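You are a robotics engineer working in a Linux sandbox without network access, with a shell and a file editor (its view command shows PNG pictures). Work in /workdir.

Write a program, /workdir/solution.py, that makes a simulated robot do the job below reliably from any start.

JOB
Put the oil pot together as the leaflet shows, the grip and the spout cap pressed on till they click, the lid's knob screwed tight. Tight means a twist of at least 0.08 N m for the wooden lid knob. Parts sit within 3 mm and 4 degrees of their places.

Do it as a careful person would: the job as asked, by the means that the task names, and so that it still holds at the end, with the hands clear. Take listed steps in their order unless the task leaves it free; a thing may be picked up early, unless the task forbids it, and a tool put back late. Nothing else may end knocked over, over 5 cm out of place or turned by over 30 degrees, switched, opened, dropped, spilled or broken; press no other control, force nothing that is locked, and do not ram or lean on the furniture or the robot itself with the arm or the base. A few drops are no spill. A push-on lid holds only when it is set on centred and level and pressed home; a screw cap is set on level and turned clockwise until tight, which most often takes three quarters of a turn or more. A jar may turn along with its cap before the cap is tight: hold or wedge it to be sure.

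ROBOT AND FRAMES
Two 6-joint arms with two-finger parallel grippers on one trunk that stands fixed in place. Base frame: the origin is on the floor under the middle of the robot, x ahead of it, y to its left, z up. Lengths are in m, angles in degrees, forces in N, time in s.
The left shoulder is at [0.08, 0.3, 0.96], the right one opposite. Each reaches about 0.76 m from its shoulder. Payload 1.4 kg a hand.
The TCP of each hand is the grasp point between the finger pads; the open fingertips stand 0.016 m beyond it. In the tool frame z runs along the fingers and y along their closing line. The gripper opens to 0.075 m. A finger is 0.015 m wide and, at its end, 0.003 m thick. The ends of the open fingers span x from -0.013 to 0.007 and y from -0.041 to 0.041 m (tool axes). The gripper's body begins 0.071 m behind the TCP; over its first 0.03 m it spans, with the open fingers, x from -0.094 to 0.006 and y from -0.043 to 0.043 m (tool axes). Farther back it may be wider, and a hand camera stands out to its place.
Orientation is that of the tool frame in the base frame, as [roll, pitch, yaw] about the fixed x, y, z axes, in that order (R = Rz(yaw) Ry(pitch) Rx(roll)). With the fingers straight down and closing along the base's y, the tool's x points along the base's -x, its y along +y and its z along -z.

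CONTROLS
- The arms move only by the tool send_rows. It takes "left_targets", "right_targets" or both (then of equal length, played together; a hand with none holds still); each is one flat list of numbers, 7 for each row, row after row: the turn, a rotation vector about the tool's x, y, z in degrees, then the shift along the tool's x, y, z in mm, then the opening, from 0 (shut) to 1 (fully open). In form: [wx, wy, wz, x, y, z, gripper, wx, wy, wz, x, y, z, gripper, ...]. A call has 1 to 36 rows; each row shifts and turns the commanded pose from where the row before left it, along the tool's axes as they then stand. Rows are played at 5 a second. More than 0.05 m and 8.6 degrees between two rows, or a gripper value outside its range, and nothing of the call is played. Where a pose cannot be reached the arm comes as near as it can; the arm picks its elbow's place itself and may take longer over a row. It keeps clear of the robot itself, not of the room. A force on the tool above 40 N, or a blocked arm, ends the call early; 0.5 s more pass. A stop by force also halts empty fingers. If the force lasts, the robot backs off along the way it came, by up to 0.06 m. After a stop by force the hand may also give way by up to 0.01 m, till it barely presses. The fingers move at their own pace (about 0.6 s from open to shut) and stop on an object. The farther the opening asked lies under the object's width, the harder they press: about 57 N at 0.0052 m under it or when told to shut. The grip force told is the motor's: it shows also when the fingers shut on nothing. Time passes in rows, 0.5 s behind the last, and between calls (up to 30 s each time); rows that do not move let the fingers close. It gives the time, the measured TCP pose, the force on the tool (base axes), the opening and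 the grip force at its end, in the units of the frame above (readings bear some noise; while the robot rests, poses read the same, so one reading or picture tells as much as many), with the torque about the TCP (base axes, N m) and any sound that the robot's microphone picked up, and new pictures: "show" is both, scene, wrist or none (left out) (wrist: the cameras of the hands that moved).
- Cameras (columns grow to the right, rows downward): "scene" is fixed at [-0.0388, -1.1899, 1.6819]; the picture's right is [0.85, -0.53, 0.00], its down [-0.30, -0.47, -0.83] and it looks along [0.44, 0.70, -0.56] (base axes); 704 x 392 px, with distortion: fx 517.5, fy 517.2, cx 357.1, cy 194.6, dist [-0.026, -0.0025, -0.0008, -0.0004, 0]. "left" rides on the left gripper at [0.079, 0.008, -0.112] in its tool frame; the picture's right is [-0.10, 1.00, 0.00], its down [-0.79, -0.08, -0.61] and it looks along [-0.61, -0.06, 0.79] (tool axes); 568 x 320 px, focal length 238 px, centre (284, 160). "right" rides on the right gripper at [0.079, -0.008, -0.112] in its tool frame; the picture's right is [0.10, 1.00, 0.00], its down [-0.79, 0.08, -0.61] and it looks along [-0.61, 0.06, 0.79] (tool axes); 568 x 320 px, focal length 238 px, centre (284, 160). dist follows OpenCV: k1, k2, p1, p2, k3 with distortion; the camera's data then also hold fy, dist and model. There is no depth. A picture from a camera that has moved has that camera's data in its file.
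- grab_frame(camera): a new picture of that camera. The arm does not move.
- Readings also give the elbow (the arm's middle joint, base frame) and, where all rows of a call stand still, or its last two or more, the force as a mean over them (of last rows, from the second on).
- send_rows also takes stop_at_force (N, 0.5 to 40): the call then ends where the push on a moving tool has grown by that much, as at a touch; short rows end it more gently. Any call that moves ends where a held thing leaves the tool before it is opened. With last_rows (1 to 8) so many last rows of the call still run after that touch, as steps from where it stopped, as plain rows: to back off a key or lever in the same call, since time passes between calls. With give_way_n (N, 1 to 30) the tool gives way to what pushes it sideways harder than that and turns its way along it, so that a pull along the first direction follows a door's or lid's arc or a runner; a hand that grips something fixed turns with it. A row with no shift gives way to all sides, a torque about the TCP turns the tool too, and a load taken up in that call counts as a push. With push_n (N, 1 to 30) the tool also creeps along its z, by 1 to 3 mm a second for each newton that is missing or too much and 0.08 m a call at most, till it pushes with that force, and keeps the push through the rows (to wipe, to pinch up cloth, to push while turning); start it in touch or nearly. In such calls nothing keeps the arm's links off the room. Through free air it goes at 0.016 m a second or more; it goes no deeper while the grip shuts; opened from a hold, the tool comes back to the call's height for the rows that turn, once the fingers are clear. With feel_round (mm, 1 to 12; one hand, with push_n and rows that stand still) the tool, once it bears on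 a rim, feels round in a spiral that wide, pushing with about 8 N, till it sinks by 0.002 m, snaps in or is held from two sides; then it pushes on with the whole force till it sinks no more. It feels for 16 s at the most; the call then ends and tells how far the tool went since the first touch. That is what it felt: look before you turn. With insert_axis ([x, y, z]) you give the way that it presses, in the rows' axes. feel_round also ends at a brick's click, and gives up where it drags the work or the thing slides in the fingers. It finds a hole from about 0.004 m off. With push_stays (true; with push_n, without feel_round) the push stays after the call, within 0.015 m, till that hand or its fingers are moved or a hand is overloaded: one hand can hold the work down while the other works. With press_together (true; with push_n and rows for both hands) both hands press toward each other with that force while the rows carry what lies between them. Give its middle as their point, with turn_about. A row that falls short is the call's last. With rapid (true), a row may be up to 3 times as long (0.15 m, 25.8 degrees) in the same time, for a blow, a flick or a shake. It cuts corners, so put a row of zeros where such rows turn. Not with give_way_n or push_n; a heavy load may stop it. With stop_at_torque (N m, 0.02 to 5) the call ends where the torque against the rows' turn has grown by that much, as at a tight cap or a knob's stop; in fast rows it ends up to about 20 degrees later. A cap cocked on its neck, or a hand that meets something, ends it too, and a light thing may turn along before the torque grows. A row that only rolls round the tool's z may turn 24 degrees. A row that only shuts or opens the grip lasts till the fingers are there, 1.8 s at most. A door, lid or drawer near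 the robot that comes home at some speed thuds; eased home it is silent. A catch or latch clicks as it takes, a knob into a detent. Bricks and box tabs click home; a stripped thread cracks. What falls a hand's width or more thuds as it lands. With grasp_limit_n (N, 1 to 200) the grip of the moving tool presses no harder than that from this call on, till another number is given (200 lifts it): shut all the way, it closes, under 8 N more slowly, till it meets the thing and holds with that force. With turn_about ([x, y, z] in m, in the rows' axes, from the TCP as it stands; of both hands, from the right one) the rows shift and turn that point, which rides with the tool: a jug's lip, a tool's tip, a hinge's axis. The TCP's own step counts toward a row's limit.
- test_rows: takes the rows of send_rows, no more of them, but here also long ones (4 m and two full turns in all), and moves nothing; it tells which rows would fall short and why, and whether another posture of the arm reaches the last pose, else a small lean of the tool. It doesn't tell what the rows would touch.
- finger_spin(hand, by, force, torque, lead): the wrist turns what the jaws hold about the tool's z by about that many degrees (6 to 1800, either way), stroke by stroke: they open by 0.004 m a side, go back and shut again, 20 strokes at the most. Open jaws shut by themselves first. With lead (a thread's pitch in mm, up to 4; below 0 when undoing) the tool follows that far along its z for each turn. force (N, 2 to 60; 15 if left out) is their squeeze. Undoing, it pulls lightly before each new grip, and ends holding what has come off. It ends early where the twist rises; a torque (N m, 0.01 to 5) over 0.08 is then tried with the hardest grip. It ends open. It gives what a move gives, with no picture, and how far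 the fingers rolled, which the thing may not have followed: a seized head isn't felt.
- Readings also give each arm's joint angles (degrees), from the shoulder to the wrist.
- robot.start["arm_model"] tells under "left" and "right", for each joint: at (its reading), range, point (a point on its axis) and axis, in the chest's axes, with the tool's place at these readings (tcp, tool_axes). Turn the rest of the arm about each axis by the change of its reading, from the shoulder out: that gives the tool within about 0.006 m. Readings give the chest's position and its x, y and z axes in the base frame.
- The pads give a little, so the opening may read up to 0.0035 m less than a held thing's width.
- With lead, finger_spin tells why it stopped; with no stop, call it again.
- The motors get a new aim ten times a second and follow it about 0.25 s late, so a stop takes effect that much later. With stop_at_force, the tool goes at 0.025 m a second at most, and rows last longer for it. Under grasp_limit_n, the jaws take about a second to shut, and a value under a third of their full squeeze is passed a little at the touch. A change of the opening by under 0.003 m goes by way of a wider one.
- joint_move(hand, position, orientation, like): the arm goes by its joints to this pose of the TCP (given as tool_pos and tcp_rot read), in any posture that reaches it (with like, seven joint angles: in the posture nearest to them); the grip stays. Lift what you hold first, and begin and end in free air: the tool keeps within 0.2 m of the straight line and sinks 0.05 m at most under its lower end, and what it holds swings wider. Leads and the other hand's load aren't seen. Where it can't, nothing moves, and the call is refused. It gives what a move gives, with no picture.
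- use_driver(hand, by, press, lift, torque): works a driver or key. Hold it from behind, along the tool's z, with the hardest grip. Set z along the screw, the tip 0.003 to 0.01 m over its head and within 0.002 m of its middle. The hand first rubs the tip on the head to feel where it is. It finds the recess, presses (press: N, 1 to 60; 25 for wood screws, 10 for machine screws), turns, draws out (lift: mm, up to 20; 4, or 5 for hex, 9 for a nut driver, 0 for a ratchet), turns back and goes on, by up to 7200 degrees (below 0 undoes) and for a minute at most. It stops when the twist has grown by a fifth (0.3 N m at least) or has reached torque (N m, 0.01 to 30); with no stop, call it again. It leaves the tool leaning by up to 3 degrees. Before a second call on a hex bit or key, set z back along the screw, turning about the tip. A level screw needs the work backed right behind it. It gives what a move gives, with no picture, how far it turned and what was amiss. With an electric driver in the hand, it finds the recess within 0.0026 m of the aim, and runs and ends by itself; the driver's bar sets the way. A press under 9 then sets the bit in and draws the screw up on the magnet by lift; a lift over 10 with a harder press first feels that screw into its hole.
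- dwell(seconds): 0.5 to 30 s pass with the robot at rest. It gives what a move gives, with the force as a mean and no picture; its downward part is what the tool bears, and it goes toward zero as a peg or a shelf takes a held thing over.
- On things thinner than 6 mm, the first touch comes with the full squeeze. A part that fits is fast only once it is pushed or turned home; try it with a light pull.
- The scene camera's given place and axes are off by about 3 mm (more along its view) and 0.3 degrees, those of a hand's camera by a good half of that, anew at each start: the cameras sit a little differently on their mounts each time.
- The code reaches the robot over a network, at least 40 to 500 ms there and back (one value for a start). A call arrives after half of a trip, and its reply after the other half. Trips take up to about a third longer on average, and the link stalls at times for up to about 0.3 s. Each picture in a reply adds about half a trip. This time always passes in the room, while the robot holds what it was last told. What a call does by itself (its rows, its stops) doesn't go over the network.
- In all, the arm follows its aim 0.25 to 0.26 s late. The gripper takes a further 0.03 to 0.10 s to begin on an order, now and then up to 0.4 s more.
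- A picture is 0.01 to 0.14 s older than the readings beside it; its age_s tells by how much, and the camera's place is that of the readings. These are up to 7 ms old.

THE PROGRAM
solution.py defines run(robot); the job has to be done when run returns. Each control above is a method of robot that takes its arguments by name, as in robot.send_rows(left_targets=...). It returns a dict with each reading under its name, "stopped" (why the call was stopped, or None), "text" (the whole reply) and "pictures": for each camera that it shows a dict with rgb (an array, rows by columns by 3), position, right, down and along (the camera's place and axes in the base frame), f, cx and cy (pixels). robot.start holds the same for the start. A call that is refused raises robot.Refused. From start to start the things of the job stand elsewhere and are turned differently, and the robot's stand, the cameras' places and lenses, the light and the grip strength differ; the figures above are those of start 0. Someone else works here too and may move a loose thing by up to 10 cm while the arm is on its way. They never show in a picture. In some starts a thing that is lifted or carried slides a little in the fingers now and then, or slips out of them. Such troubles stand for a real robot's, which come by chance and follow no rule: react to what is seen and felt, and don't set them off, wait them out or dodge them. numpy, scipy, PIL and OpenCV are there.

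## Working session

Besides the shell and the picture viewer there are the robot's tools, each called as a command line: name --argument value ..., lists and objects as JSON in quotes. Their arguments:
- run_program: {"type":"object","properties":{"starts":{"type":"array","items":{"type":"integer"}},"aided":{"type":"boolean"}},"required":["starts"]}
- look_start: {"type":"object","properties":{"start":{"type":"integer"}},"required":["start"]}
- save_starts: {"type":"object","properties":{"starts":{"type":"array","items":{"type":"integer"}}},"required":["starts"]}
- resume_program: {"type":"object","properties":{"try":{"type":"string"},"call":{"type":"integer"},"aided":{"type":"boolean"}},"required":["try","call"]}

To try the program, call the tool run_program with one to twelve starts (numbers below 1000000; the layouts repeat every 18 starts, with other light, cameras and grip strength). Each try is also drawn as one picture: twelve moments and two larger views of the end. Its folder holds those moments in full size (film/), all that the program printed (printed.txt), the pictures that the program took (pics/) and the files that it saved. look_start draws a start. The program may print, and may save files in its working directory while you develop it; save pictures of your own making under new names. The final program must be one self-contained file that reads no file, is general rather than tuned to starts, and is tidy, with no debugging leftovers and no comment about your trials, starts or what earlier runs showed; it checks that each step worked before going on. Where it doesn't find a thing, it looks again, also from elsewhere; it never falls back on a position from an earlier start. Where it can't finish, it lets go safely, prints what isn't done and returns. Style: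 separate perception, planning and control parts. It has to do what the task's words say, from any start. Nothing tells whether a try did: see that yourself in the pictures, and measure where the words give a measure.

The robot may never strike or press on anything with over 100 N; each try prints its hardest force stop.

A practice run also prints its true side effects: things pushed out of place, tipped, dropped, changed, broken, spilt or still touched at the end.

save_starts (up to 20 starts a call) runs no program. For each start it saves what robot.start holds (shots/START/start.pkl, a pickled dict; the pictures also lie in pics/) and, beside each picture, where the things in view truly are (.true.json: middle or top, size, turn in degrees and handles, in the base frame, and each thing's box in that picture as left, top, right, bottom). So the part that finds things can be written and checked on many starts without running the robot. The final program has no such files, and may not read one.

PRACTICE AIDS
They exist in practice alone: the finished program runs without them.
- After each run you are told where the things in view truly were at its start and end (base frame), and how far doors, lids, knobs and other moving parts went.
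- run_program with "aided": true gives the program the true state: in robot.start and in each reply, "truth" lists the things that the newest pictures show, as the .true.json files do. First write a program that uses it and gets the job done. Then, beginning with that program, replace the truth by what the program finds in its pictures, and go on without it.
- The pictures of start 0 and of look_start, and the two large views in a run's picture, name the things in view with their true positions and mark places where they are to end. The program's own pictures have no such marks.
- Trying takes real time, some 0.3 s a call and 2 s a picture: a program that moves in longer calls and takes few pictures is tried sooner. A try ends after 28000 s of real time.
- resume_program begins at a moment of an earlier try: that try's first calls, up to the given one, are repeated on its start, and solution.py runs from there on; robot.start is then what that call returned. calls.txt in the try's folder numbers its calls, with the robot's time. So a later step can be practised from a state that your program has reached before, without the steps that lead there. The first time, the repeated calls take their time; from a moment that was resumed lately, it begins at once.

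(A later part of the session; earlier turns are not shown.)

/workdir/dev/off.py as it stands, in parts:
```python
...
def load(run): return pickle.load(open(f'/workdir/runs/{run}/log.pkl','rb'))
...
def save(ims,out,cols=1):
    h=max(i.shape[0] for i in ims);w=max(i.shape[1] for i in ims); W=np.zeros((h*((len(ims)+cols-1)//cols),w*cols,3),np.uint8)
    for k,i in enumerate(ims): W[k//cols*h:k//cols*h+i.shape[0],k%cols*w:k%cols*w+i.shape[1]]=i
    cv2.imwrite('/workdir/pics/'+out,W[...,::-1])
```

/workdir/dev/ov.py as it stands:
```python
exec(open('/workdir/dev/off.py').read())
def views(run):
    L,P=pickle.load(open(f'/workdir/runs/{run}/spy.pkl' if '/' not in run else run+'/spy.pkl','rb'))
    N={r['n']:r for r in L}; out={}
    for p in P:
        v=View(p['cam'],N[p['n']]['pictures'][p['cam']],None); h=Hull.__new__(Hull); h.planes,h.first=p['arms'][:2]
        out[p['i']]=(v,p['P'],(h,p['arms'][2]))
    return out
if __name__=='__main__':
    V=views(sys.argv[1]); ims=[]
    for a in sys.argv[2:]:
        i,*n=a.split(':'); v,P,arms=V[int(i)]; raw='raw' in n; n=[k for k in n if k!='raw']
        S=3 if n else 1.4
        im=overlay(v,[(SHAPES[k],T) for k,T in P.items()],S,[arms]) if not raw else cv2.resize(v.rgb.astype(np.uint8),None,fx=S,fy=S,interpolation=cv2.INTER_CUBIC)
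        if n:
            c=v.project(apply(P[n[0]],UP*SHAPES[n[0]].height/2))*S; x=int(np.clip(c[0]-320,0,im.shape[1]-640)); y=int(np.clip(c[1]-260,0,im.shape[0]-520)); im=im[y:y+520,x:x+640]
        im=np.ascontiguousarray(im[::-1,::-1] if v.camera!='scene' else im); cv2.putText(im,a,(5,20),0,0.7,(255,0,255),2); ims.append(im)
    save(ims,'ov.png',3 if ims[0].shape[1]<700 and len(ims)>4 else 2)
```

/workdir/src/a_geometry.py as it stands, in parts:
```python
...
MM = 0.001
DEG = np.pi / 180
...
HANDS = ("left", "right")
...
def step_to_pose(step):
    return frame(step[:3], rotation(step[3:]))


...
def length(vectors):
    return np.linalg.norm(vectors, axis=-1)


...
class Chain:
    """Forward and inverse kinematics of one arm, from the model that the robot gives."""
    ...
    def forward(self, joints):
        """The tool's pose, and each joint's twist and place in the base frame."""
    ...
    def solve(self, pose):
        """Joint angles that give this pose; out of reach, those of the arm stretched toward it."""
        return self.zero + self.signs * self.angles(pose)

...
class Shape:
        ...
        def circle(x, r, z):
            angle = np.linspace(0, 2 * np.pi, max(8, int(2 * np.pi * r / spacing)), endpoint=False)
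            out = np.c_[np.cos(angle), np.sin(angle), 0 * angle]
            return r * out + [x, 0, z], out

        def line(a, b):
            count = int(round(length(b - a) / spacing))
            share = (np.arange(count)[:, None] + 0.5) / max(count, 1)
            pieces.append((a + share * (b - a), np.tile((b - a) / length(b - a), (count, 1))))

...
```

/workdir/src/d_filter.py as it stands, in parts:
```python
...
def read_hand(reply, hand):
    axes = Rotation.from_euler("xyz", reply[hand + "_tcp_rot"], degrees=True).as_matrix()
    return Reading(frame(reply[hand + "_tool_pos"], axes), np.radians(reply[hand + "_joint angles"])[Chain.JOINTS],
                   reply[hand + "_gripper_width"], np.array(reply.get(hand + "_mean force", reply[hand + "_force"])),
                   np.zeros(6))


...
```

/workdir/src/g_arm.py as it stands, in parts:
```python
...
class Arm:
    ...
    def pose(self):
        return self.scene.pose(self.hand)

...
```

```bash
cd /workdir && cat > dev/calls.py <<'EOF'
exec(open('/workdir/dev/off.py').read())
np.set_printoptions(suppress=True,linewidth=220,precision=1)
def aims(run):
    L,_=pickle.load(open(f'/workdir/runs/{run}/spy.pkl','rb'))
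    ck=L[0].get('ck'); S=ck['start'] if ck else L[0]
    CH={h:Chain(S,h) for h in HANDS}; A={h:ck['arms'][h][0] if ck else read_hand(S,h).pose for h in HANDS}
    for r in L:
        if r['call']=='send_rows':
            h=[k for k in r['args'] if 'targets' in k][0][:-8]; R=np.reshape(r['args'][h+'_targets'],(-1,7))
            for row in R: A[h]=A[h]@step_to_pose(np.r_[row[3:6]*MM,row[:3]*DEG])
            rd=read_hand(r,h)
            if r['stopped'] or 'out of reach' in r['text']: A[h]=rd.pose
            yield r,h,R,rd,A[h],CH[h]
if __name__=='__main__':
  for r,h,R,rd,A,ch in aims(sys.argv[1]):
    if int(sys.argv[2])<=r['n']<=int(sys.argv[3]):
        print(r['n'],h[0],len(R),'pos',(rd.pose[:3,3]*1000).round(),'lag',(rd.pose-A)[:3,3]*1000,'q',rd.joints/DEG,'q-aim',(ch.solve(rd.pose)-ch.solve(A))[:4]/DEG,'F',rd.force.round(),'w',round(rd.opening*1000),'pic' if r.get('pictures') else '',(r['stopped'] or '')[:60])
EOF
python dev/calls.py 017_start11 572 580;python dev/calls.py 017_start11 594 596; python -c "
import pickle;L,_=pickle.load(open('/workdir/runs/017_start11/spy.pkl','rb'));print(L[0]['arm_model']['right']['range']);print([l for l in L[575]['text'].split('\n') if not l.startswith(('truth','left'))])"; python dev/ov.py 017_start11 116 117
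```

```text
572 r 30 pos [ 546.   10. 1001.] lag [-0.6  0.4  0.3] q [ 26.2  53.6  28.8  62.8  57.3 -44.9] q-aim [ 0.1 -0.8  1.5 -1. ] F [-13.  -6.  -5.] w 50  
573 r 1 pos [ 548.   11. 1003.] lag [0.5 1.  1.8] q [ 26.2  54.3  27.2  63.5  57.3 -44.9] q-aim [ 0.   0.2 -0.7  0. ] F [-9. -4. -4.] w 50 pic 
574 r 1 pos [ 548.   11. 1003.] lag [0.5 1.  1.9] q [ 26.2  54.3  27.2  63.5  57.3 -44.9] q-aim [ 0.   0.3 -0.8  0.1] F [-5. -2. -2.] w 50 pic 
575 r 3 pos [ 548.   12. 1004.] lag [1.7 1.  1.8] q [ 26.3  55.4  24.7  64.9  57.2 -44.9] q-aim [ 0.   1.1 -2.4  0.9] F [-10.  -5.  -4.] w 50  
576 r 1 pos [ 548.   12. 1004.] lag [1.7 1.  1.8] q [ 26.3  55.4  24.7  64.9  57.2 -44.9] q-aim [ 0.   1.1 -2.4  0.9] F [-9. -4. -4.] w 50 pic 
577 r 4 pos [545.  12. 962.] lag [ -1.3   0.7 -23.8] q [ 26.3  54.7  34.7  59.2  57.  -44.8] q-aim [ 0.1  4.4 -4.   3.2] F [15.  6.  4.] w 50  
578 r 3 pos [547.  12. 995.] lag [ 1.1  1.2 -0.7] q [ 26.3  52.9  31.7  60.6  57.  -44.9] q-aim [ 0.   1.4 -2.4  1.2] F [-8. -4. -5.] w 50  
579 r 4 pos [ 548.   12. 1001.] lag [ 1.3  1.8 -1.3] q [ 26.2  54.9  26.4  63.8  56.9 -44.9] q-aim [ 0.   1.  -1.6  0.4] F [-10.  -4.  -4.] w 50  
580 r 1 pos [ 548.   12. 1002.] lag [ 1.4  1.9 -0.1] q [ 26.2  55.   26.2  63.8  56.9 -44.9] q-aim [ 0.   0.7 -1.1 -0. ] F [-9. -4. -4.] w 50 pic 
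594 r 3 pos [548.  13. 996.] lag [1.1 2.1 0. ] q [ 26.2  53.1  31.2  60.5  56.5 -45. ] q-aim [-0.   1.  -1.7  0.5] F [-15.  -6.  -5.] w 50  
595 r 4 pos [ 549.   13. 1008.] lag [2.4 3.  6.1] q [ 26.2  55.4  24.1  64.6  56.7 -45.1] q-aim [ 0.1  1.3 -3.4  0.9] F [-13.  -6.  -4.] w 50  
596 r 1 pos [546.  11. 986.] lag [0. 0. 0.] q [ 26.2  56.4  26.2  64.7  56.7 -45.2] q-aim [0. 0. 0. 0.] F [-32. -14. -14.] w 50 pic stopped in row 1 (right hand): the force on the tool passed 
[[-148.0, 173.0], [-88.0, 118.0], [0.0, 0.0], [2.0, 175.0], [-88.0, 88.0], [2.0, 178.0], [-118.0, 118.0]]
['time_s: 929.7', 'right_tool_pos: [0.5477, 0.0117, 1.0042]', 'right_tcp_rot: [-172.4, 46.0, -95.0]', 'right_force: [-8.8, -4.0, -3.9]', 'right_mean force: [-9.76, -4.93, -3.91]', 'right_moment: [0.04, -0.11, 0.03]', 'right_gripper_width: 0.0498', 'right_gripper_force: 0.1', 'right_joint angles: [26.3, 55.4, 0.0, 24.7, 64.9, 57.2, -44.9]', 'right_elbow: [0.2738, -0.1934, 1.112]', "right joints allow a turn about the tool's z of: [0.0, -70.0]", 'chest position: [-0.0001, -0.0, 0.96]', 'chest axes: [[1.0, 0.0, 0.0], [0.0, 1.0, 0.0], [0.0, 0.0, 1.0]]', 'head pan, tilt: [-1.7, 47.5]']
```

View /workdir/pics/ov.png

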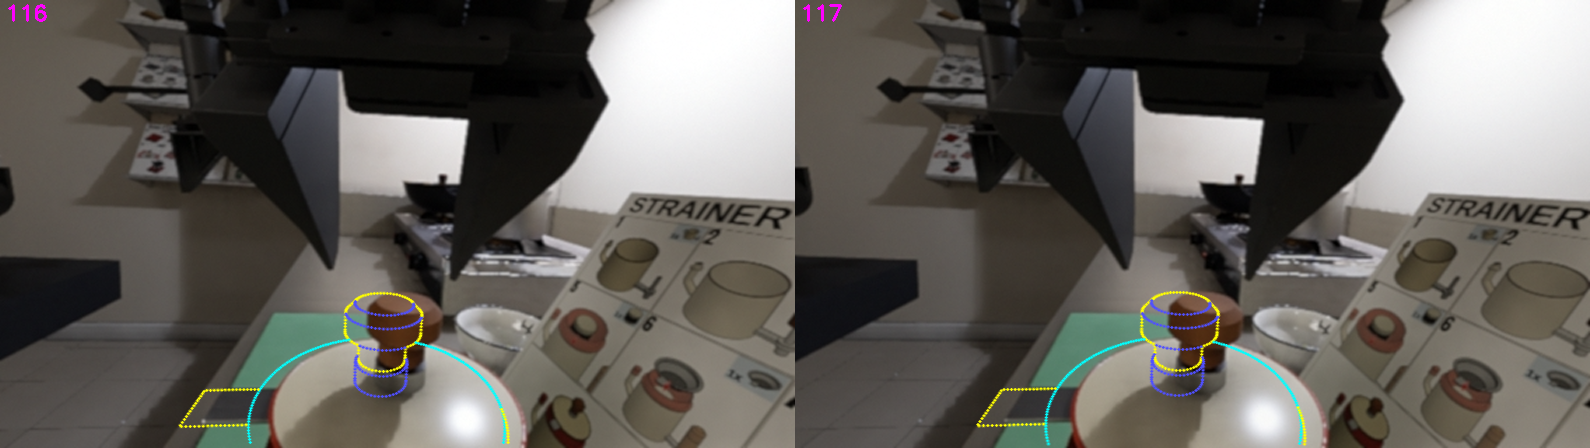

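```bash
cd /workdir && awk -F'[][ ]' '($2>=414 && $2<=426)||($2>=492&&$2<=571)' runs/017_start11/trace.txt | grep "look\|travel" | cut -c1-190; python - <<'EOF'
import pickle
L,_=pickle.load(open('/workdir/runs/017_start11/spy.pkl','rb'))
for r in L:
    if r['n'] in range(410,600):
        t={x['name']:x for x in r.get('truth') or []}
        if r.get('pictures') and 'oil pot' in t and r['n']%3==0: print(r['n'],t['oil pot']['centre'],t['oil pot']['yaw'],t.get('wooden lid knob',{}).get('centre'))
EOF
```

```text
[414 644s 850r]   travel left [285.4 382.1 999.1] q [-20.  -5. 105.  72.  91.  -3.] err [1.5 0.6 3.3 0.3 0.1 0.6]
[415 649s 855r]   travel right [549.6  -9.5 989.6] q [ 25.  52.  33.  61.  57. -46.] err [ 1.1  0.4  1.   0.2  0.2 -0.2]
[416 650s 857r] look 90 right stra+.58/30/1.0/.0/11 knob-.69/68/.9/1.0/94 lid-.64/77/1.0/.7/117
[418 652s 860r] look 91 right stra+.60/21/.5/.1/5 knob-.75/72/.9/1.0/96 lid-.68/88/1.0/.6/126
[426 660s 872r] look 92 right cup+.51/24/1.0/.0/7 stra?.72/76/.9/.3/79 knob+.69/51/.9/1.0/4 lid+.70/145/1.0/1.0/13
[496 795s 1284r]   travel right [ 285.4 -382.1  999.1] q [-19.  -7. 105.  71.  93.  -1.] err [ 0.8 -3.  -0.7 -0.1 -0.6 -0.2]
[497 801s 1291r]   travel left [502.1  13.9 986.5] q [33. 47. 38. 67. 90. -3.] err [ 3.2 -0.2 -2.   0.7  0.3  0.3]
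[498 802s 1293r] look 100 left pot?.41/47/.8/.3/-1 cup+.73/47/.9/.2/6 stra+.71/24/1.0/.2/23 grip+.73/37/.9/.9/1 knob+.88/53/.9/1.0/8 cap+1.00/43/1.0/1.0/5 lid+.64/85/1.0/.9/30
[499 805s 1297r]   travel left [511.8  -0.4 964.8] q [ 39.  49.  40.  65. 117.  42.] err [ 4.   1.  -2.9  0.4  0.5  0.6]
[500 806s 1299r] look 101 left pot?.48/40/1.0/.3/-1 cup+.89/85/1.0/.3/1 stra+.55/36/.8/.2/3 grip+.94/73/.9/.9/9 knob+.81/62/.9/1.0/12 cap+.88/29/1.0/1.0/0 lid+.89/136/1.0/.9/5
[501 809s 1303r]   travel left [501.3  15.1 986.5] q [34. 47. 39. 66. 90. -2.] err [ 4.7  3.1  0.6  0.1  0.3 -0. ]
[502 810s 1305r] look 102 left pot+.54/57/1.0/.3/3 cup+.95/63/.9/.3/3 stra?.46/28/1.0/.1/-1 grip+.83/43/.9/1.0/0 knob+.85/61/.9/1.0/2 cap+.96/43/1.0/1.0/0 lid+.62/79/1.0/.9/3
[503 813s 1309r]   travel left [511.1   0.8 964.8] q [ 39.  49.  41.  64. 117.  42.] err [ 3.7 -0.4 -2.5  0.3  0.4  0.4]
[504 814s 1311r] look 103 left pot+.51/38/1.0/.2/1 cup+.85/82/1.0/.3/2 stra+.60/40/.8/.2/4 grip+.96/77/.9/.9/1 knob+.82/63/1.0/1.0/1 cap+.83/30/1.0/1.0/0 lid+.90/137/1.0/.9/1
[505 819s 1317r]   travel left [510.2  50.  977.6] q [ 22.  35.  66.  49.  54. -50.] err [ 4.8  3.6  4.3  0.1 -0.1  0.4]
[506 819s 1319r] look 104 left pot+.95/21/1.0/.0/1 cup+.82/74/1.0/.3/3 stra?.71/65/.2/.2/-1 knob+.76/50/1.0/.8/2 lid+.60/94/1.0/.9/5
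[507 824s 1324r]   travel left [285.4 382.1 999.1] q [-19.  -4. 104.  72.  91.  -3.] err [-1.1  1.9  4.5  0.6  0.3  0.8]
[508 830s 1331r]   travel right [501.5  -9.6 986.5] q [35. 47. 36. 66. 93.  1.] err [-1.1  0.5 -1.8 -0.3 -0.4  0.5]
[509 831s 1334r] look 105 right pot+.65/47/1.0/.1/2 cup+.92/60/1.0/.3/3 stra+.65/50/.7/.1/1 grip?1.00/11/.0/.0/-1 knob+.67/47/.6/1.0/6 cap?.53/9/1.0/.3/-1 lid+.73/94/1.0/.9/2
[510 837s 1341r]   travel right [ 285.4 -382.1  999.1] q [-19.  -7. 104.  71.  92.  -1.] err [-1.4 -2.5 -1.  -0.4 -0.7 -0.2]
[511 843s 1348r]   travel left [474.7  21.2 946.2] q [ 37.  30.  78.  40. 104.  18.] err [ 5.8 -0.6 -1.6  0.4  0.   0.5]
[512 844s 1350r] look 106 left pot+.61/97/.8/.7/1 cup+.88/87/.9/.3/2 stra+.89/56/.7/.2/2 grip+.73/53/.9/1.0/0 knob+.69/47/.9/1.0/0 cap+.87/27/1.0/1.0/0 lid+.74/70/1.0/.6/1
[514 846s 1354r] look 107 left pot+.66/76/.8/.7/1 cup+.86/86/.8/.3/1 stra+.88/56/.7/.2/1 grip+.81/61/.9/1.0/0 knob+.63/40/.9/1.0/0 cap+.82/27/1.0/1.0/0 lid+.82/75/1.0/.6/1
[526 859s 1380r] look 108 left pot+.70/90/.8/.8/3 cup+.92/98/.8/.3/2 stra+.68/15/1.0/.1/14 grip+.72/56/.9/1.0/0 knob+.89/31/1.0/.7/25 cap+1.00/31/1.0/1.0/0 lid+.67/44/1.0/.3/32
[537 872s 1420r]   travel left [501.8  15.3 986.5] q [33. 46. 39. 66. 90. -2.] err [ 5.1  3.4 -2.3  0.7  0.4  0.2]
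[538 873s 1422r] look 109 left pot?.42/47/.9/.3/-1 cup+.86/55/.9/.3/3 stra+.74/35/.9/.3/52 grip+.73/38/.9/1.0/1 knob+.96/51/.9/1.0/65 cap+.98/43/1.0/1.0/1 lid-.61/79/1.0/.9/104
[539 876s 1426r]   travel left [511.6   1.1 964.9] q [ 39.  50.  39.  66. 117.  42.] err [ 3.3  0.3 -2.4  0.5  0.1  0.4]
[540 877s 1428r] look 110 left pot?.49/39/1.0/.2/-1 cup+.75/69/.9/.3/1 stra+.77/46/.7/.2/35 grip+.97/78/.9/.9/9 knob+.89/62/1.0/1.0/10 cap+.79/33/1.0/1.0/3 lid+.87/135/1.0/.9/48
[541 880s 1431r]   travel left [472.    4.2 946.7] q [ 40.  40.  61.  54. 110.  32.] err [3.  0.6 3.5 0.2 0.1 0.1]
[542 881s 1433r] look 111 left pot+.59/101/.9/.7/3 cup+.87/79/.9/.3/3 stra+.77/41/.8/.2/4 grip+.84/67/.9/1.0/0 knob+.64/44/.9/1.0/2 cap+1.00/31/1.0/1.0/0 lid+.62/45/1.0/.6/4
[544 883s 1437r] look 112 left pot+.59/99/.9/.7/2 cup+.88/80/.9/.3/2 stra+.79/41/.8/.2/1 grip+.90/72/.9/1.0/0 knob+.72/50/.8/1.0/0 cap+1.00/28/1.0/1.0/0 lid+.62/44/1.0/.5/2
[555 894s 1458r] look 113 left pot+.66/90/.9/.7/4 cup+.88/75/1.0/.1/3 stra+.79/15/1.0/.1/13 grip+.84/68/.9/1.0/0 knob+.74/20/.9/.6/2 cap+1.00/38/1.0/1.0/1 lid+.74/35/1.0/.2/7
[567 908s 1498r]   travel left [501.6  15.4 986.6] q [34. 47. 38. 67. 90. -2.] err [ 4.   3.8 -1.5  0.4  0.4  0.2]
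[568 908s 1500r] look 114 left pot?.41/44/1.0/.3/-1 cup+.79/55/.9/.3/2 stra+.76/29/.9/.3/70 grip+.81/42/.9/1.0/2 knob+.96/53/.9/1.0/70 cap+.98/44/1.0/1.0/1 lid-.60/78/1.0/.9/122
[569 912s 1504r]   travel left [511.3   1.1 964.9] q [ 39.  49.  40.  64. 117.  42.] err [3.3 0.9 1.2 0.3 0.1 0.5]
[570 912s 1507r] look 115 left pot+.52/41/1.0/.2/1 cup+.73/74/.9/.3/2 stra+.75/46/.7/.2/43 grip+.95/80/1.0/1.0/3 knob+.80/52/1.0/1.0/15 cap+.90/37/1.0/1.0/2 lid+.85/132/1.0/.9/56
[571 920s 1517r]   travel left [285.4 382.1 999.1] q [-19.  -4. 104.  72.  91.  -3.] err [-0.7  0.4  4.5  0.1  0.3  0.3]
426 [0.551, -0.007, 0.838] -90.0 [0.55, -0.003, 0.949]
441 [0.551, -0.007, 0.838] -90.0 [0.549, 0.002, 0.948]
489 [0.552, -0.004, 0.838] -92.0 [0.551, 0.007, 0.947]
498 [0.552, -0.003, 0.838] -92.0 [0.553, 0.008, 0.947]
504 [0.552, -0.003, 0.838] -92.0 [0.553, 0.008, 0.947]
540 [0.552, -0.003, 0.838] -92.0 [0.552, 0.006, 0.947]
555 [0.552, -0.003, 0.838] -92.0 [0.552, 0.007, 0.947]
570 [0.552, -0.003, 0.838] -92.0 [0.553, 0.005, 0.947]
573 [0.552, -0.003, 0.838] -92.0 [0.553, 0.005, 0.947]
576 [0.552, -0.003, 0.838] -92.0 [0.553, 0.005, 0.947]
588 [0.552, -0.003, 0.838] -92.0 [0.553, 0.005, 0.947]
597 [0.552, -0.003, 0.838] -92.0 [0.551, 0.005, 0.947]
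```

```bash
cd /workdir && cat > dev/fr.py <<'EOF'
__name__='x'; exec(open('/workdir/dev/calls.py').read())
D=[]
for run in sys.argv[1:]:
    prev={}
    for r,h,R,rd,A,ch in aims(run):
        q=ch.solve(rd.pose); qa=ch.solve(A)
        if h in prev and rd.opening>0.036 and not r['stopped']:
            P,J,pts=ch.forward(q); rr=length((P[:3,3]-ch.base)[:2]); rw=length((pts[3]-ch.base)[:2]); re=length((pts[2]-ch.base)[:2])
            D.append(np.r_[q-qa,q-prev[h][0],qa-prev[h][1],rr,rw,re,len(R),len(sys.argv[1:])*0+sys.argv.index(run),h=='left',q])
        prev[h]=(q,qa)
D=np.array(D); np.save('/tmp/fr.npy',D)
W=np.full((900,1500,3),255,np.uint8)
for j in range(6):
    ox,oy=j%3*500,j//3*450
    for v in range(-2,3): cv2.line(W,(ox+20,oy+225-v*80),(ox+480,oy+225-v*80),(200,200,200) if v else (0,0,0))
    for d in D:
        x=d[19] if j!=2 else d[19]-d[20]+0.1
        col=(0,0,255) if d[6+j]>0.15*DEG and d[12+j]>0 else (255,0,0) if d[6+j]<-0.15*DEG and d[12+j]<0 else (160,160,160)
        cv2.circle(W,(int(ox+20+(x-0.15)*1100),int(oy+225-d[j]/DEG*80)),2 if d[21]<6 else 4,col,1)
    cv2.putText(W,f'j{j}',(ox+20,oy+30),0,0.7,(0,0,0))
cv2.imwrite('/workdir/pics/fr.png',W)
EOF
python dev/fr.py 017_start0 017_start3 017_start10 017_start11
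```

```text
(no output)
```

View /workdir/pics/fr.png

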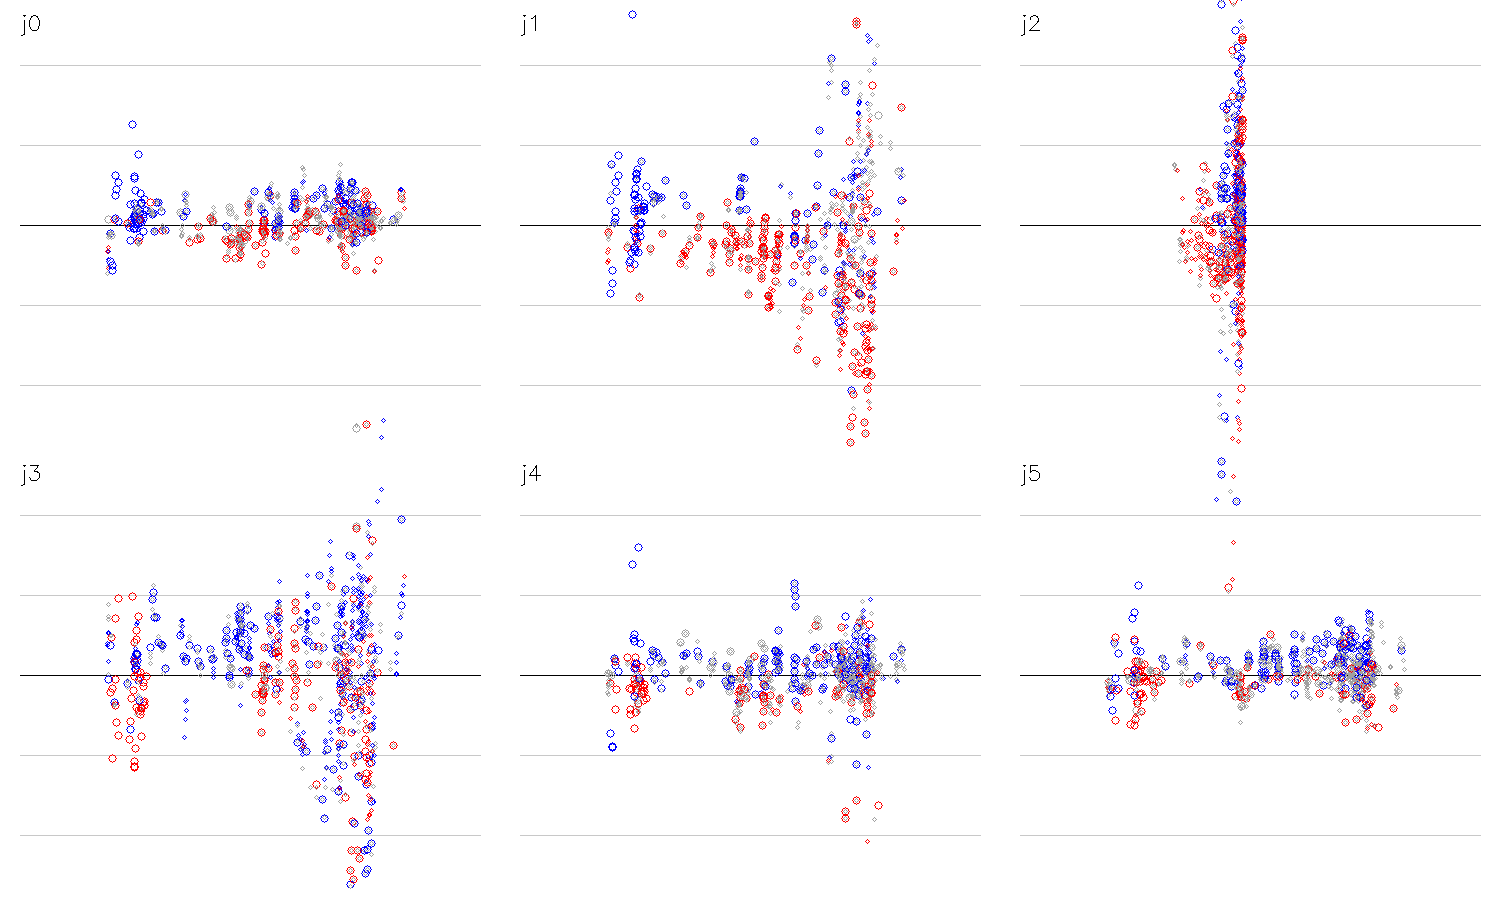

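```bash
cd /workdir && ls && wc -l src/*.py && cat mk.sh && ls dev && ls tries 2>/dev/null | tail -20
```

```text
__pycache__
dev
mk.sh
mont.py
pics
runs
shots
solution.py
src
src_old1
start0
   292 src/a_geometry.py
    92 src/b_shapes.py
   259 src/c_vision.py
   179 src/d_filter.py
   342 src/e_scene.py
   325 src/f_planning.py
   179 src/g_arm.py
   131 src/h_lookout.py
   292 src/i_job.py
  2091 total
#!/bin/sh
cd /workdir; cat src/[a-z]_*.py > solution.py; for f in "$@"; do cat dev/$f.py >> solution.py; done; python -m py_compile solution.py
ba0.py
base0.py
boxfit.py
calls.py
e1.py
e2.py
e3.py
e4.py
edit.py
em.py
fit0.py
fr.py
geo.py
geolib.py
jba.pkl
jba.py
kin.py
lm.py
off.py
ov.py
par.json
replay.py
resume.txt
spy.py
spy_old.py
stiff.py
t1.py
t2.py
t3.py
t4.py
t5.py
t6.py
t7.py
x1.py
x2.py
x3.py
x4.py
```

```bash
cd /workdir && cat src/a_geometry.py src/b_shapes.py
```

```text
"""Assemble the strainer oil pot in the leaflet's order.

Geometry:   rigid transforms, the arms' kinematics and the shapes of the parts.
Perception: fits the shapes to picture edges; one filter holds the parts' poses and the arms' errors.
Planning:   chooses hands, grasps and paths that are in reach and clear of things.
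Control:    moves the hands, and carries out and checks the steps of the job.
"""
import contextlib
import copy
import functools
import itertools
import re
from collections import namedtuple

import cv2
import numpy as np
from scipy.ndimage import gaussian_filter1d, maximum_filter1d
from scipy.spatial import ConvexHull, cKDTree
from scipy.spatial.transform import Rotation

# ======================================================================================
# Geometry
# ======================================================================================

MM = 0.001
DEG = np.pi / 180
UP = np.array([0.0, 0.0, 1.0])
HANDS = ("left", "right")
FULL_OPENING = 0.075
BOARD_TOP = 0.788
COUNTER_TOP = 0.780

# What the job allows and asks.
ALLOWED_SHIFT = 3 * MM
ALLOWED_TURN = 4 * DEG
TIGHT_TWIST = 0.08


def skew(v):
    return np.array([[0.0, -v[2], v[1]], [v[2], 0.0, -v[0]], [-v[1], v[0], 0.0]])


def rotation(vector):
    return cv2.Rodrigues(np.asarray(vector, float))[0]


def rotation_vector(matrix):
    return Rotation.from_matrix(matrix).as_rotvec()


def frame(position=(0.0, 0.0, 0.0), axes=np.eye(3)):
    pose = np.eye(4)
    pose[:3, :3], pose[:3, 3] = axes, position
    return pose


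def upright(position, yaw=0.0):
    return frame(position, rotation(UP * yaw))


def inverse(pose):
    return frame(-pose[:3, :3].T @ pose[:3, 3], pose[:3, :3].T)


def apply(pose, points):
    return np.asarray(points) @ pose[:3, :3].T + pose[:3, 3]


def step_to_pose(step):
    return frame(step[:3], rotation(step[3:]))


def pose_to_step(pose):
    return np.r_[pose[:3, 3], rotation_vector(pose[:3, :3])]


def adjoint(pose):
    """Carries a small shift and turn from the pose's own axes to those of its parent."""
    axes = pose[:3, :3]
    return np.block([[axes, skew(pose[:3, 3]) @ axes], [np.zeros((3, 3)), axes]])


def shifted(pose, shift):
    return frame(pose[:3, 3] + shift, pose[:3, :3])


def raised(pose, height):
    return shifted(pose, UP * height)


def turned(pose, centre, angle):
    """The pose turned about the upright axis through the centre."""
    return upright(centre, angle) @ shifted(pose, -centre)


def yaw_of(pose):
    return np.arctan2(pose[1, 0] - pose[0, 1], pose[0, 0] + pose[1, 1])


def tilt_of(pose):
    return np.arccos(np.clip(pose[2, 2], -1, 1))


def wrapped(angle):
    return (angle + np.pi) % (2 * np.pi) - np.pi


def length(vectors):
    return np.linalg.norm(vectors, axis=-1)


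def other_hand(hand):
    return HANDS[1 - HANDS.index(hand)]


class Chain:
    """Forward and inverse kinematics of one arm, from the model that the robot gives."""

    JOINTS = [0, 1, 3, 4, 5, 6]

    def __init__(self, start, hand):
        model = start["arm_model"][hand]
        chest = frame(start["chest position"], np.transpose(start["chest axes"]))
        self.home = np.radians(model["at"])[self.JOINTS]
        self.limits = np.radians(model["range"])[self.JOINTS]
        self.limits[2, 0] = 24 * DEG  # the elbow stays short of straight
        self.points = apply(chest, model["point"])[self.JOINTS]
        axes = np.array(model["axis"])[self.JOINTS] @ chest[:3, :3].T
        self.axes = axes / length(axes)[:, None]
        self.tool = step_to_pose(pose_to_step(chest @ frame(model["tcp"], np.transpose(model["tool_axes"]))))
        self.base = self.points[0]
        wrist = self.points[5] + self.axes[5] * (self.axes[5] @ (self.points[4] - self.points[5]))
        self.wrist = apply(inverse(self.tool), wrist)
        self.links = length(np.diff([*self.points[1:4], wrist], axis=0))
        self.signs = np.sign(self.angles(self.forward(self.home + 0.05)[0]) - self.angles(self.tool))
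        self.zero = self.home - self.signs * self.angles(self.tool)

    def forward(self, joints):
        """The tool's pose, and each joint's twist and place in the base frame."""
        turn, shift = np.eye(3), np.zeros(3)
        points, axes = np.empty((6, 3)), np.empty((6, 3))
        for i in range(6):
            points[i], axes[i] = turn @ self.points[i] + shift, turn @ self.axes[i]
            turn = turn @ rotation(self.axes[i] * (joints[i] - self.home[i]))
            shift = points[i] - turn @ self.points[i]
        return frame(shift, turn) @ self.tool, np.vstack([np.cross(points, axes).T, axes.T]), points

    def bearing(self, point):
        return np.arctan2(point[1] - self.base[1], point[0] - self.base[0])

    def solve(self, pose):
        """Joint angles that give this pose; out of reach, those of the arm stretched toward it."""
        return self.zero + self.signs * self.angles(pose)

    def angles(self, pose):
        upper, fore, last = self.links
        wrist, shoulder = apply(pose, self.wrist) - self.base, self.points[1] - self.base
        bearing = np.arctan2(wrist[1], wrist[0])
        out, side, up = rotation(-UP * bearing) @ pose[:3, :3]
        pitch = np.arctan2(-up[2], out[2])
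        hinge = -np.sin(pitch) * out - np.cos(pitch) * up
        ahead = length(wrist[:2]) - length(shoulder[:2]) - last * np.cos(pitch)
        above = wrist[2] - shoulder[2] + last * np.sin(pitch)
        bend = np.arccos(np.clip((ahead ** 2 + above ** 2 - upper ** 2 - fore ** 2) / (2 * upper * fore), -1, 1))
        stoop = np.arctan2(ahead, above) - np.arctan2(fore * np.sin(bend), upper + fore * np.cos(bend))
        return np.array([bearing, stoop, bend, pitch - stoop - bend, np.arcsin(np.clip(side[2], -1, 1)),
                         np.arctan2(hinge[1], hinge[0])])

    def room(self, joints):
        """How far the joints are from their nearest limit."""
        return min((joints - self.limits[:, 0]).min(), (self.limits[:, 1] - joints).min())


BOARD, RED, WOOD, CREAM, STEEL, BLACK, HOLE, ROOM = range(8)


class Shape:
    """A part as turned profiles about upright axes, level plates and a thin red ring, given in mm.

    The part's origin is the middle of its foot. A profile is (x of its axis, corners); it runs
    outward along the bottom and back along the top, each corner being (radius, height, material
    of the face that ends there). A plate is (x from, x to, y from, y to, height).
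    A ring is (radius, height, width).
    """

    def __init__(self, profiles, plates=(), ring=None):
        faces = [(x, a[0], a[1], b[0] - a[0], b[1] - a[1] or 0.05, b[2])
                 for x, corners in profiles for a, b in zip(corners, corners[1:])]
        self.x, self.r, self.z, self.dr, self.dz = np.array(faces)[:, :5].T * MM
        self.material = np.array(faces)[:, 5].astype(int)
        self.plates = np.reshape(plates, (-1, 5)) * MM
        self.ring = None if ring is None else np.array(ring) * MM
        self.radius = self.r.max()
        self.height = (self.z + self.dz).max()
        self.extent = max((np.abs(self.x) + self.r).max(), np.abs(self.plates[:, :4]).max(initial=0) + MM)
        self.design = profiles, plates, ring
        self.body = Shape([item for item in profiles if item[0] == 0], ring=ring) if plates else self

    def carrying(self, riders):
        """The shape together with the round bodies of others, each given with the place (m) of its foot."""
        profiles, plates, ring = self.design
        more = [(round(foot[0] / MM, 1), [(r, z + foot[2] / MM, material) for r, z, material in rider.design[0][0][1]])
                for rider, foot in riders]
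        return Shape(profiles + more, plates, ring)

    def distance(self, points):
        """How far the points are from the shape's skin."""
        out, up = np.hypot(points[:, :1] - self.x, points[:, 1:2]) - self.r, points[:, 2:] - self.z
        along = np.clip((out * self.dr + up * self.dz) / (self.dr ** 2 + self.dz ** 2), 0, 1)
        nearest = np.hypot(out - along * self.dr, up - along * self.dz).min(1)
        for x0, x1, y0, y1, z in self.plates:
            nearest = np.minimum(nearest, length(points - np.clip(points, [x0, y0, z], [x1, y1, z])))
        return nearest

    def skin(self, count=24):
        """Points on the shape's rims and corners."""
        angle = np.linspace(0, 2 * np.pi, count, endpoint=False)[:, None]
        rims = np.stack([self.x + self.r * np.cos(angle), self.r * np.sin(angle), self.z + 0 * angle], -1)
        corners = [(x, y, plate[4]) for plate in self.plates for x in plate[:2] for y in plate[2:4]]
        return np.vstack([rims.reshape(-1, 3), np.reshape(corners, (-1, 3))])

    def cast(self, origin, rays):
        """How far along each ray it first meets the shape, and the material there."""
        depth, material = np.full(len(rays), np.inf), np.full(len(rays), BOARD)
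        to_middle = UP * self.height / 2 - origin
        close = length(np.cross(rays, to_middle)) < length(rays) * np.hypot(self.extent, self.height / 2)
        if not close.any():
            return depth, material
        dx, dy, dz = rays[close].T[:, :, None]
        ox, oy, oz = origin[0] - self.x, origin[1], origin[2] - self.z
        slope = self.dr / self.dz
        radius = self.r + slope * oz
        a = dx * dx + dy * dy - (slope * dz) ** 2
        b = ox * dx + oy * dy - radius * slope * dz
        with np.errstate(invalid="ignore", divide="ignore"):
            root = np.sqrt(b * b - a * (ox * ox + oy * oy - radius * radius))
            t = np.stack([(-b - root) / a, (-b + root) / a])
            along = (oz + t * dz) / self.dz
            t = np.where((t > 0) & (along >= 0) & (along <= 1), t, np.inf).min(0)
            flat = (self.plates[:, 4] - origin[2]) / dz
        px, py = origin[0] + flat * dx, origin[1] + flat * dy
        x0, x1, y0, y1 = self.plates[:, :4].T
        t = np.hstack([t, np.where((flat > 0) & (px > x0) & (px < x1) & (py > y0) & (py < y1), flat, np.inf)])
        depth[close] = t.min(1)
        material[close] = np.r_[self.material, [STEEL] * len(self.plates)][t.argmin(1)]
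        return depth, np.where(np.isfinite(depth), material, BOARD)

    def outline(self, eye, spacing):
        """Points and tangents of all that may show as an edge from the eye, and which lie on the ring."""
        normal = np.stack([self.dz, -self.dr]) / np.hypot(self.dr, self.dz)
        pieces = []

        def circle(x, r, z):
            angle = np.linspace(0, 2 * np.pi, max(8, int(2 * np.pi * r / spacing)), endpoint=False)
            out = np.c_[np.cos(angle), np.sin(angle), 0 * angle]
            return r * out + [x, 0, z], out

        def line(a, b):
            count = int(round(length(b - a) / spacing))
            share = (np.arange(count)[:, None] + 0.5) / max(count, 1)
            pieces.append((a + share * (b - a), np.tile((b - a) / length(b - a), (count, 1))))

        for i, (x, r, z) in enumerate(zip(self.x, self.r, self.z)):
            if r > 0 and (self.ring is None or length(self.ring[:2] - [r, z]) > self.ring[2]):
                points, out = circle(x, r, z)
                outward, upward = ((eye - points) * out).sum(1), eye[2] - z
                before, after = (normal[0, k] * outward + normal[1, k] * upward > 0 for k in (i - 1, i))
                marked = self.material[i] != self.material[i - 1] or normal[:, i] @ normal[:, i - 1] < 0.85
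                keep = (before != after) | (before & marked)
                pieces.append((points[keep], np.cross(UP, out[keep])))
            if abs(normal[0, i]) > 0.05:
                cosine = (r - normal[1, i] * (eye[2] - z) / normal[0, i]) / np.hypot(eye[0] - x, eye[1])
                for side in (-1, 1) if abs(cosine) < 1 else ():
                    angle = np.arctan2(eye[1], eye[0] - x) + side * np.arccos(cosine)
                    out = np.array([np.cos(angle), np.sin(angle), 0])
                    line(r * out + [x, 0, z], (r + self.dr[i]) * out + [x, 0, z + self.dz[i]])
        for x0, x1, y0, y1, z in self.plates:
            corners = np.array([[x0, y0, z], [x1, y0, z], [x1, y1, z], [x0, y1, z]])
            for k in range(4):
                line(corners[k - 1], corners[k])
        plain = sum(len(piece[0]) for piece in pieces)
        if self.ring is not None:
            points, out = circle(0, *self.ring[:2])
            pieces.append((points, np.cross(UP, out)))
        points, tangents = (np.vstack(column) for column in zip(*pieces))
        return points, tangents, np.arange(len(points)) >= plain


def profile(material, *corners, x=0):
    return x, [(corner + (material,))[:3] for corner in corners]


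def bore(radius, depth):
    return (0, depth), (radius, depth, HOLE), (radius, 0, HOLE)


SHAPES = {
    "pot": Shape([profile(CREAM, (0, 0), (55, 0), (57.9, 3), (57.9, 99), (56, 99), (56, 3), (0, 3)),
                  profile(STEEL, (0, 0), (4.6, 0), (4.6, 17), (12, 17), (12, 21.6), (4.8, 21.6), (4.8, 60.4),
                          (0, 60.4), x=97),
                  profile(CREAM, (0, 60), (7.6, 60), (7.6, 78.3), (11, 78.3), (11, 82.3), (7, 82.3), (7, 91.5),
                          (5.6, 93.3), (4.4, 93.3), (0, 93.3, BLACK), x=-84.2)],
                 plates=[(57, 88, -8, 8, 19.3)], ring=(57, 98.9, 3)),
    "cup": Shape([profile(RED, (0, 0), (30.4, 0), (30.4, 32), (51.4, 32), (52.6, 33.7), (52.6, 57.6), (59.6, 57.6),
                          (59.6, 58.6), (51.4, 58.6), (51.4, 78), (50.6, 78), (50.6, 32.6), (30, 32.4), (30, 1),
                          (0, 1))]),
    "cartridge": Shape([profile(CREAM, (0, 0), (25, 0), (27.9, 2), (27.9, 9), (27.9, 34.3, BLACK), (27.9, 40.5),
                                (0, 40.5))]),
    "strainer": Shape([profile(STEEL, (0, 0), (29.5, 0), (48.4, 23), (55.5, 23), (55.5, 23.7), (47.6, 23.7),
                               (30.9, 2.2), (0, 2.2))], plates=[(-11.2, 11.2, -82, -54, 23.7)]),
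    "grip": Shape([profile(WOOD, *bore(5, 40), (13.9, 0), (13.9, 60.8), (9.1, 66), (0, 66))]),
    "knob": Shape([profile(WOOD, *bore(3, 10), (10.6, 0), (10.6, 12), (16.9, 13), (16.9, 22), (13, 26), (0, 26))]),
    "cap": Shape([profile(RED, *bore(7.5, 12), (10.9, 0), (10.9, 15.7), (9.1, 18), (0, 18))]),
    "lid": Shape([profile(CREAM, (0, 0), (43, 0), (43, 8.1), (55.4, 8.1), (11.7, 16.3), (11.7, 25.6, STEEL),
                          (2.8, 25.6, STEEL), (2.8, 35, STEEL), (0, 35, STEEL))], ring=(55.4, 8.1, 2)),
}

# Where each part goes, in the leaflet's order: on which part, the place of its foot there, how far it slides in,
# and how proud it may seem to stand once it is set on.
Seat = namedtuple("Seat", "carrier foot depth proud")
SEATS = {name: Seat(carrier, np.array([x, 0, z]) * MM, depth * MM, proud * MM) for name, carrier, x, z, depth, proud in (
    ("grip", "pot", 97, 21.6, 39, 3), ("cap", "pot", -84.2, 82.3, 11, 3), ("cup", "pot", 0, 44, 56, 4),
    ("cartridge", "cup", 0, 4, 74, 6), ("strainer", "cup", 0, 55.6, 23, 3), ("lid", "strainer", 0, 18.8, 6, 3),
    ("knob", "lid", 0, 25.6, 9.4, 6))}


def foot_on_pot(name):
    return np.zeros(3) if name == "pot" else SEATS[name].foot + foot_on_pot(SEATS[name].carrier)


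# Cuts through a finger from its tip back, in tool axes (mm): z, the far edge's x and the thickness.
FINGER_CUTS = np.array([(16, -6, 2.5), (-10, -30, 6), (-30, -53, 13.5), (-50, -92, 21), (-70, -94, 21)]) * MM
FINGER_EDGE = 6.5 * MM
TIP_CORNERS = np.array([(x, 0, FINGER_CUTS[0, 0]) for x in (FINGER_CUTS[0, 1], FINGER_EDGE)])
PAD = np.array([-1, 0, 11]) * MM
PALM = np.array(list(itertools.product((-94, 4), (-44, 44), (-62, -100)))) * MM
MOTOR = np.array(list(itertools.product((-74, -14), (-30, 30), (-100, -200)))) * MM
CAMERA = np.array([79, 0, -112]) * MM


def hand_pieces(opening):
    """The hand as convex pieces of eight corners, the fingertips first."""
    fingers = [np.array([((cut[1], FINGER_EDGE)[near], side * (opening / 2 + outer * cut[2]), cut[0])
                         for near in (0, 1) for outer in (0, 1) for cut in FINGER_CUTS[i:i + 2]])
               for i in range(len(FINGER_CUTS) - 1) for side in (-1, 1)]
    return fingers + [PALM, MOTOR]


def cube(half):
    return np.array(list(itertools.product((-half, half), repeat=3)))


class Hull:
    """A dark body made of convex pieces, each given by its corners."""

    def __init__(self, pieces):
        planes = [np.unique(ConvexHull(piece).equations.round(6), axis=0) for piece in pieces]
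        self.first = np.cumsum([0] + [len(some) for some in planes[:-1]])
        self.planes = np.vstack(planes) - [0, 0, 0, 1.5 * MM]

    def cast(self, origin, rays):
        """How far along each ray it first meets the body, and the material there."""
        closing = rays @ self.planes[:, :3].T + 1e-12
        t = -(self.planes[:, :3] @ origin + self.planes[:, 3]) / closing
        enter = np.maximum.reduceat(np.where(closing < 0, t, -np.inf), self.first, axis=1)
        leave = np.minimum.reduceat(np.where(closing > 0, t, np.inf), self.first, axis=1)
        depth = np.where((enter > 0) & (enter < leave), enter, np.inf).min(1)
        return depth, np.where(np.isfinite(depth), BLACK, BOARD)


class Backdrop:
    """What shows behind all else: the board, given by its lowest and highest x and y, and the room."""

    DEPTH = 100.0

    def __init__(self, board):
        self.low, self.high = board[0] + 6 * MM, board[1] - 6 * MM

    def cast(self, origin, rays):
        spots = origin[:2] + rays[:, :2] * (BOARD_TOP - origin[2]) / np.minimum(rays[:, 2:], -1e-9)
        on_board = ((spots > self.low) & (spots < self.high)).all(1)
        return np.full(len(rays), self.DEPTH), np.where(on_board, BOARD, ROOM)
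```

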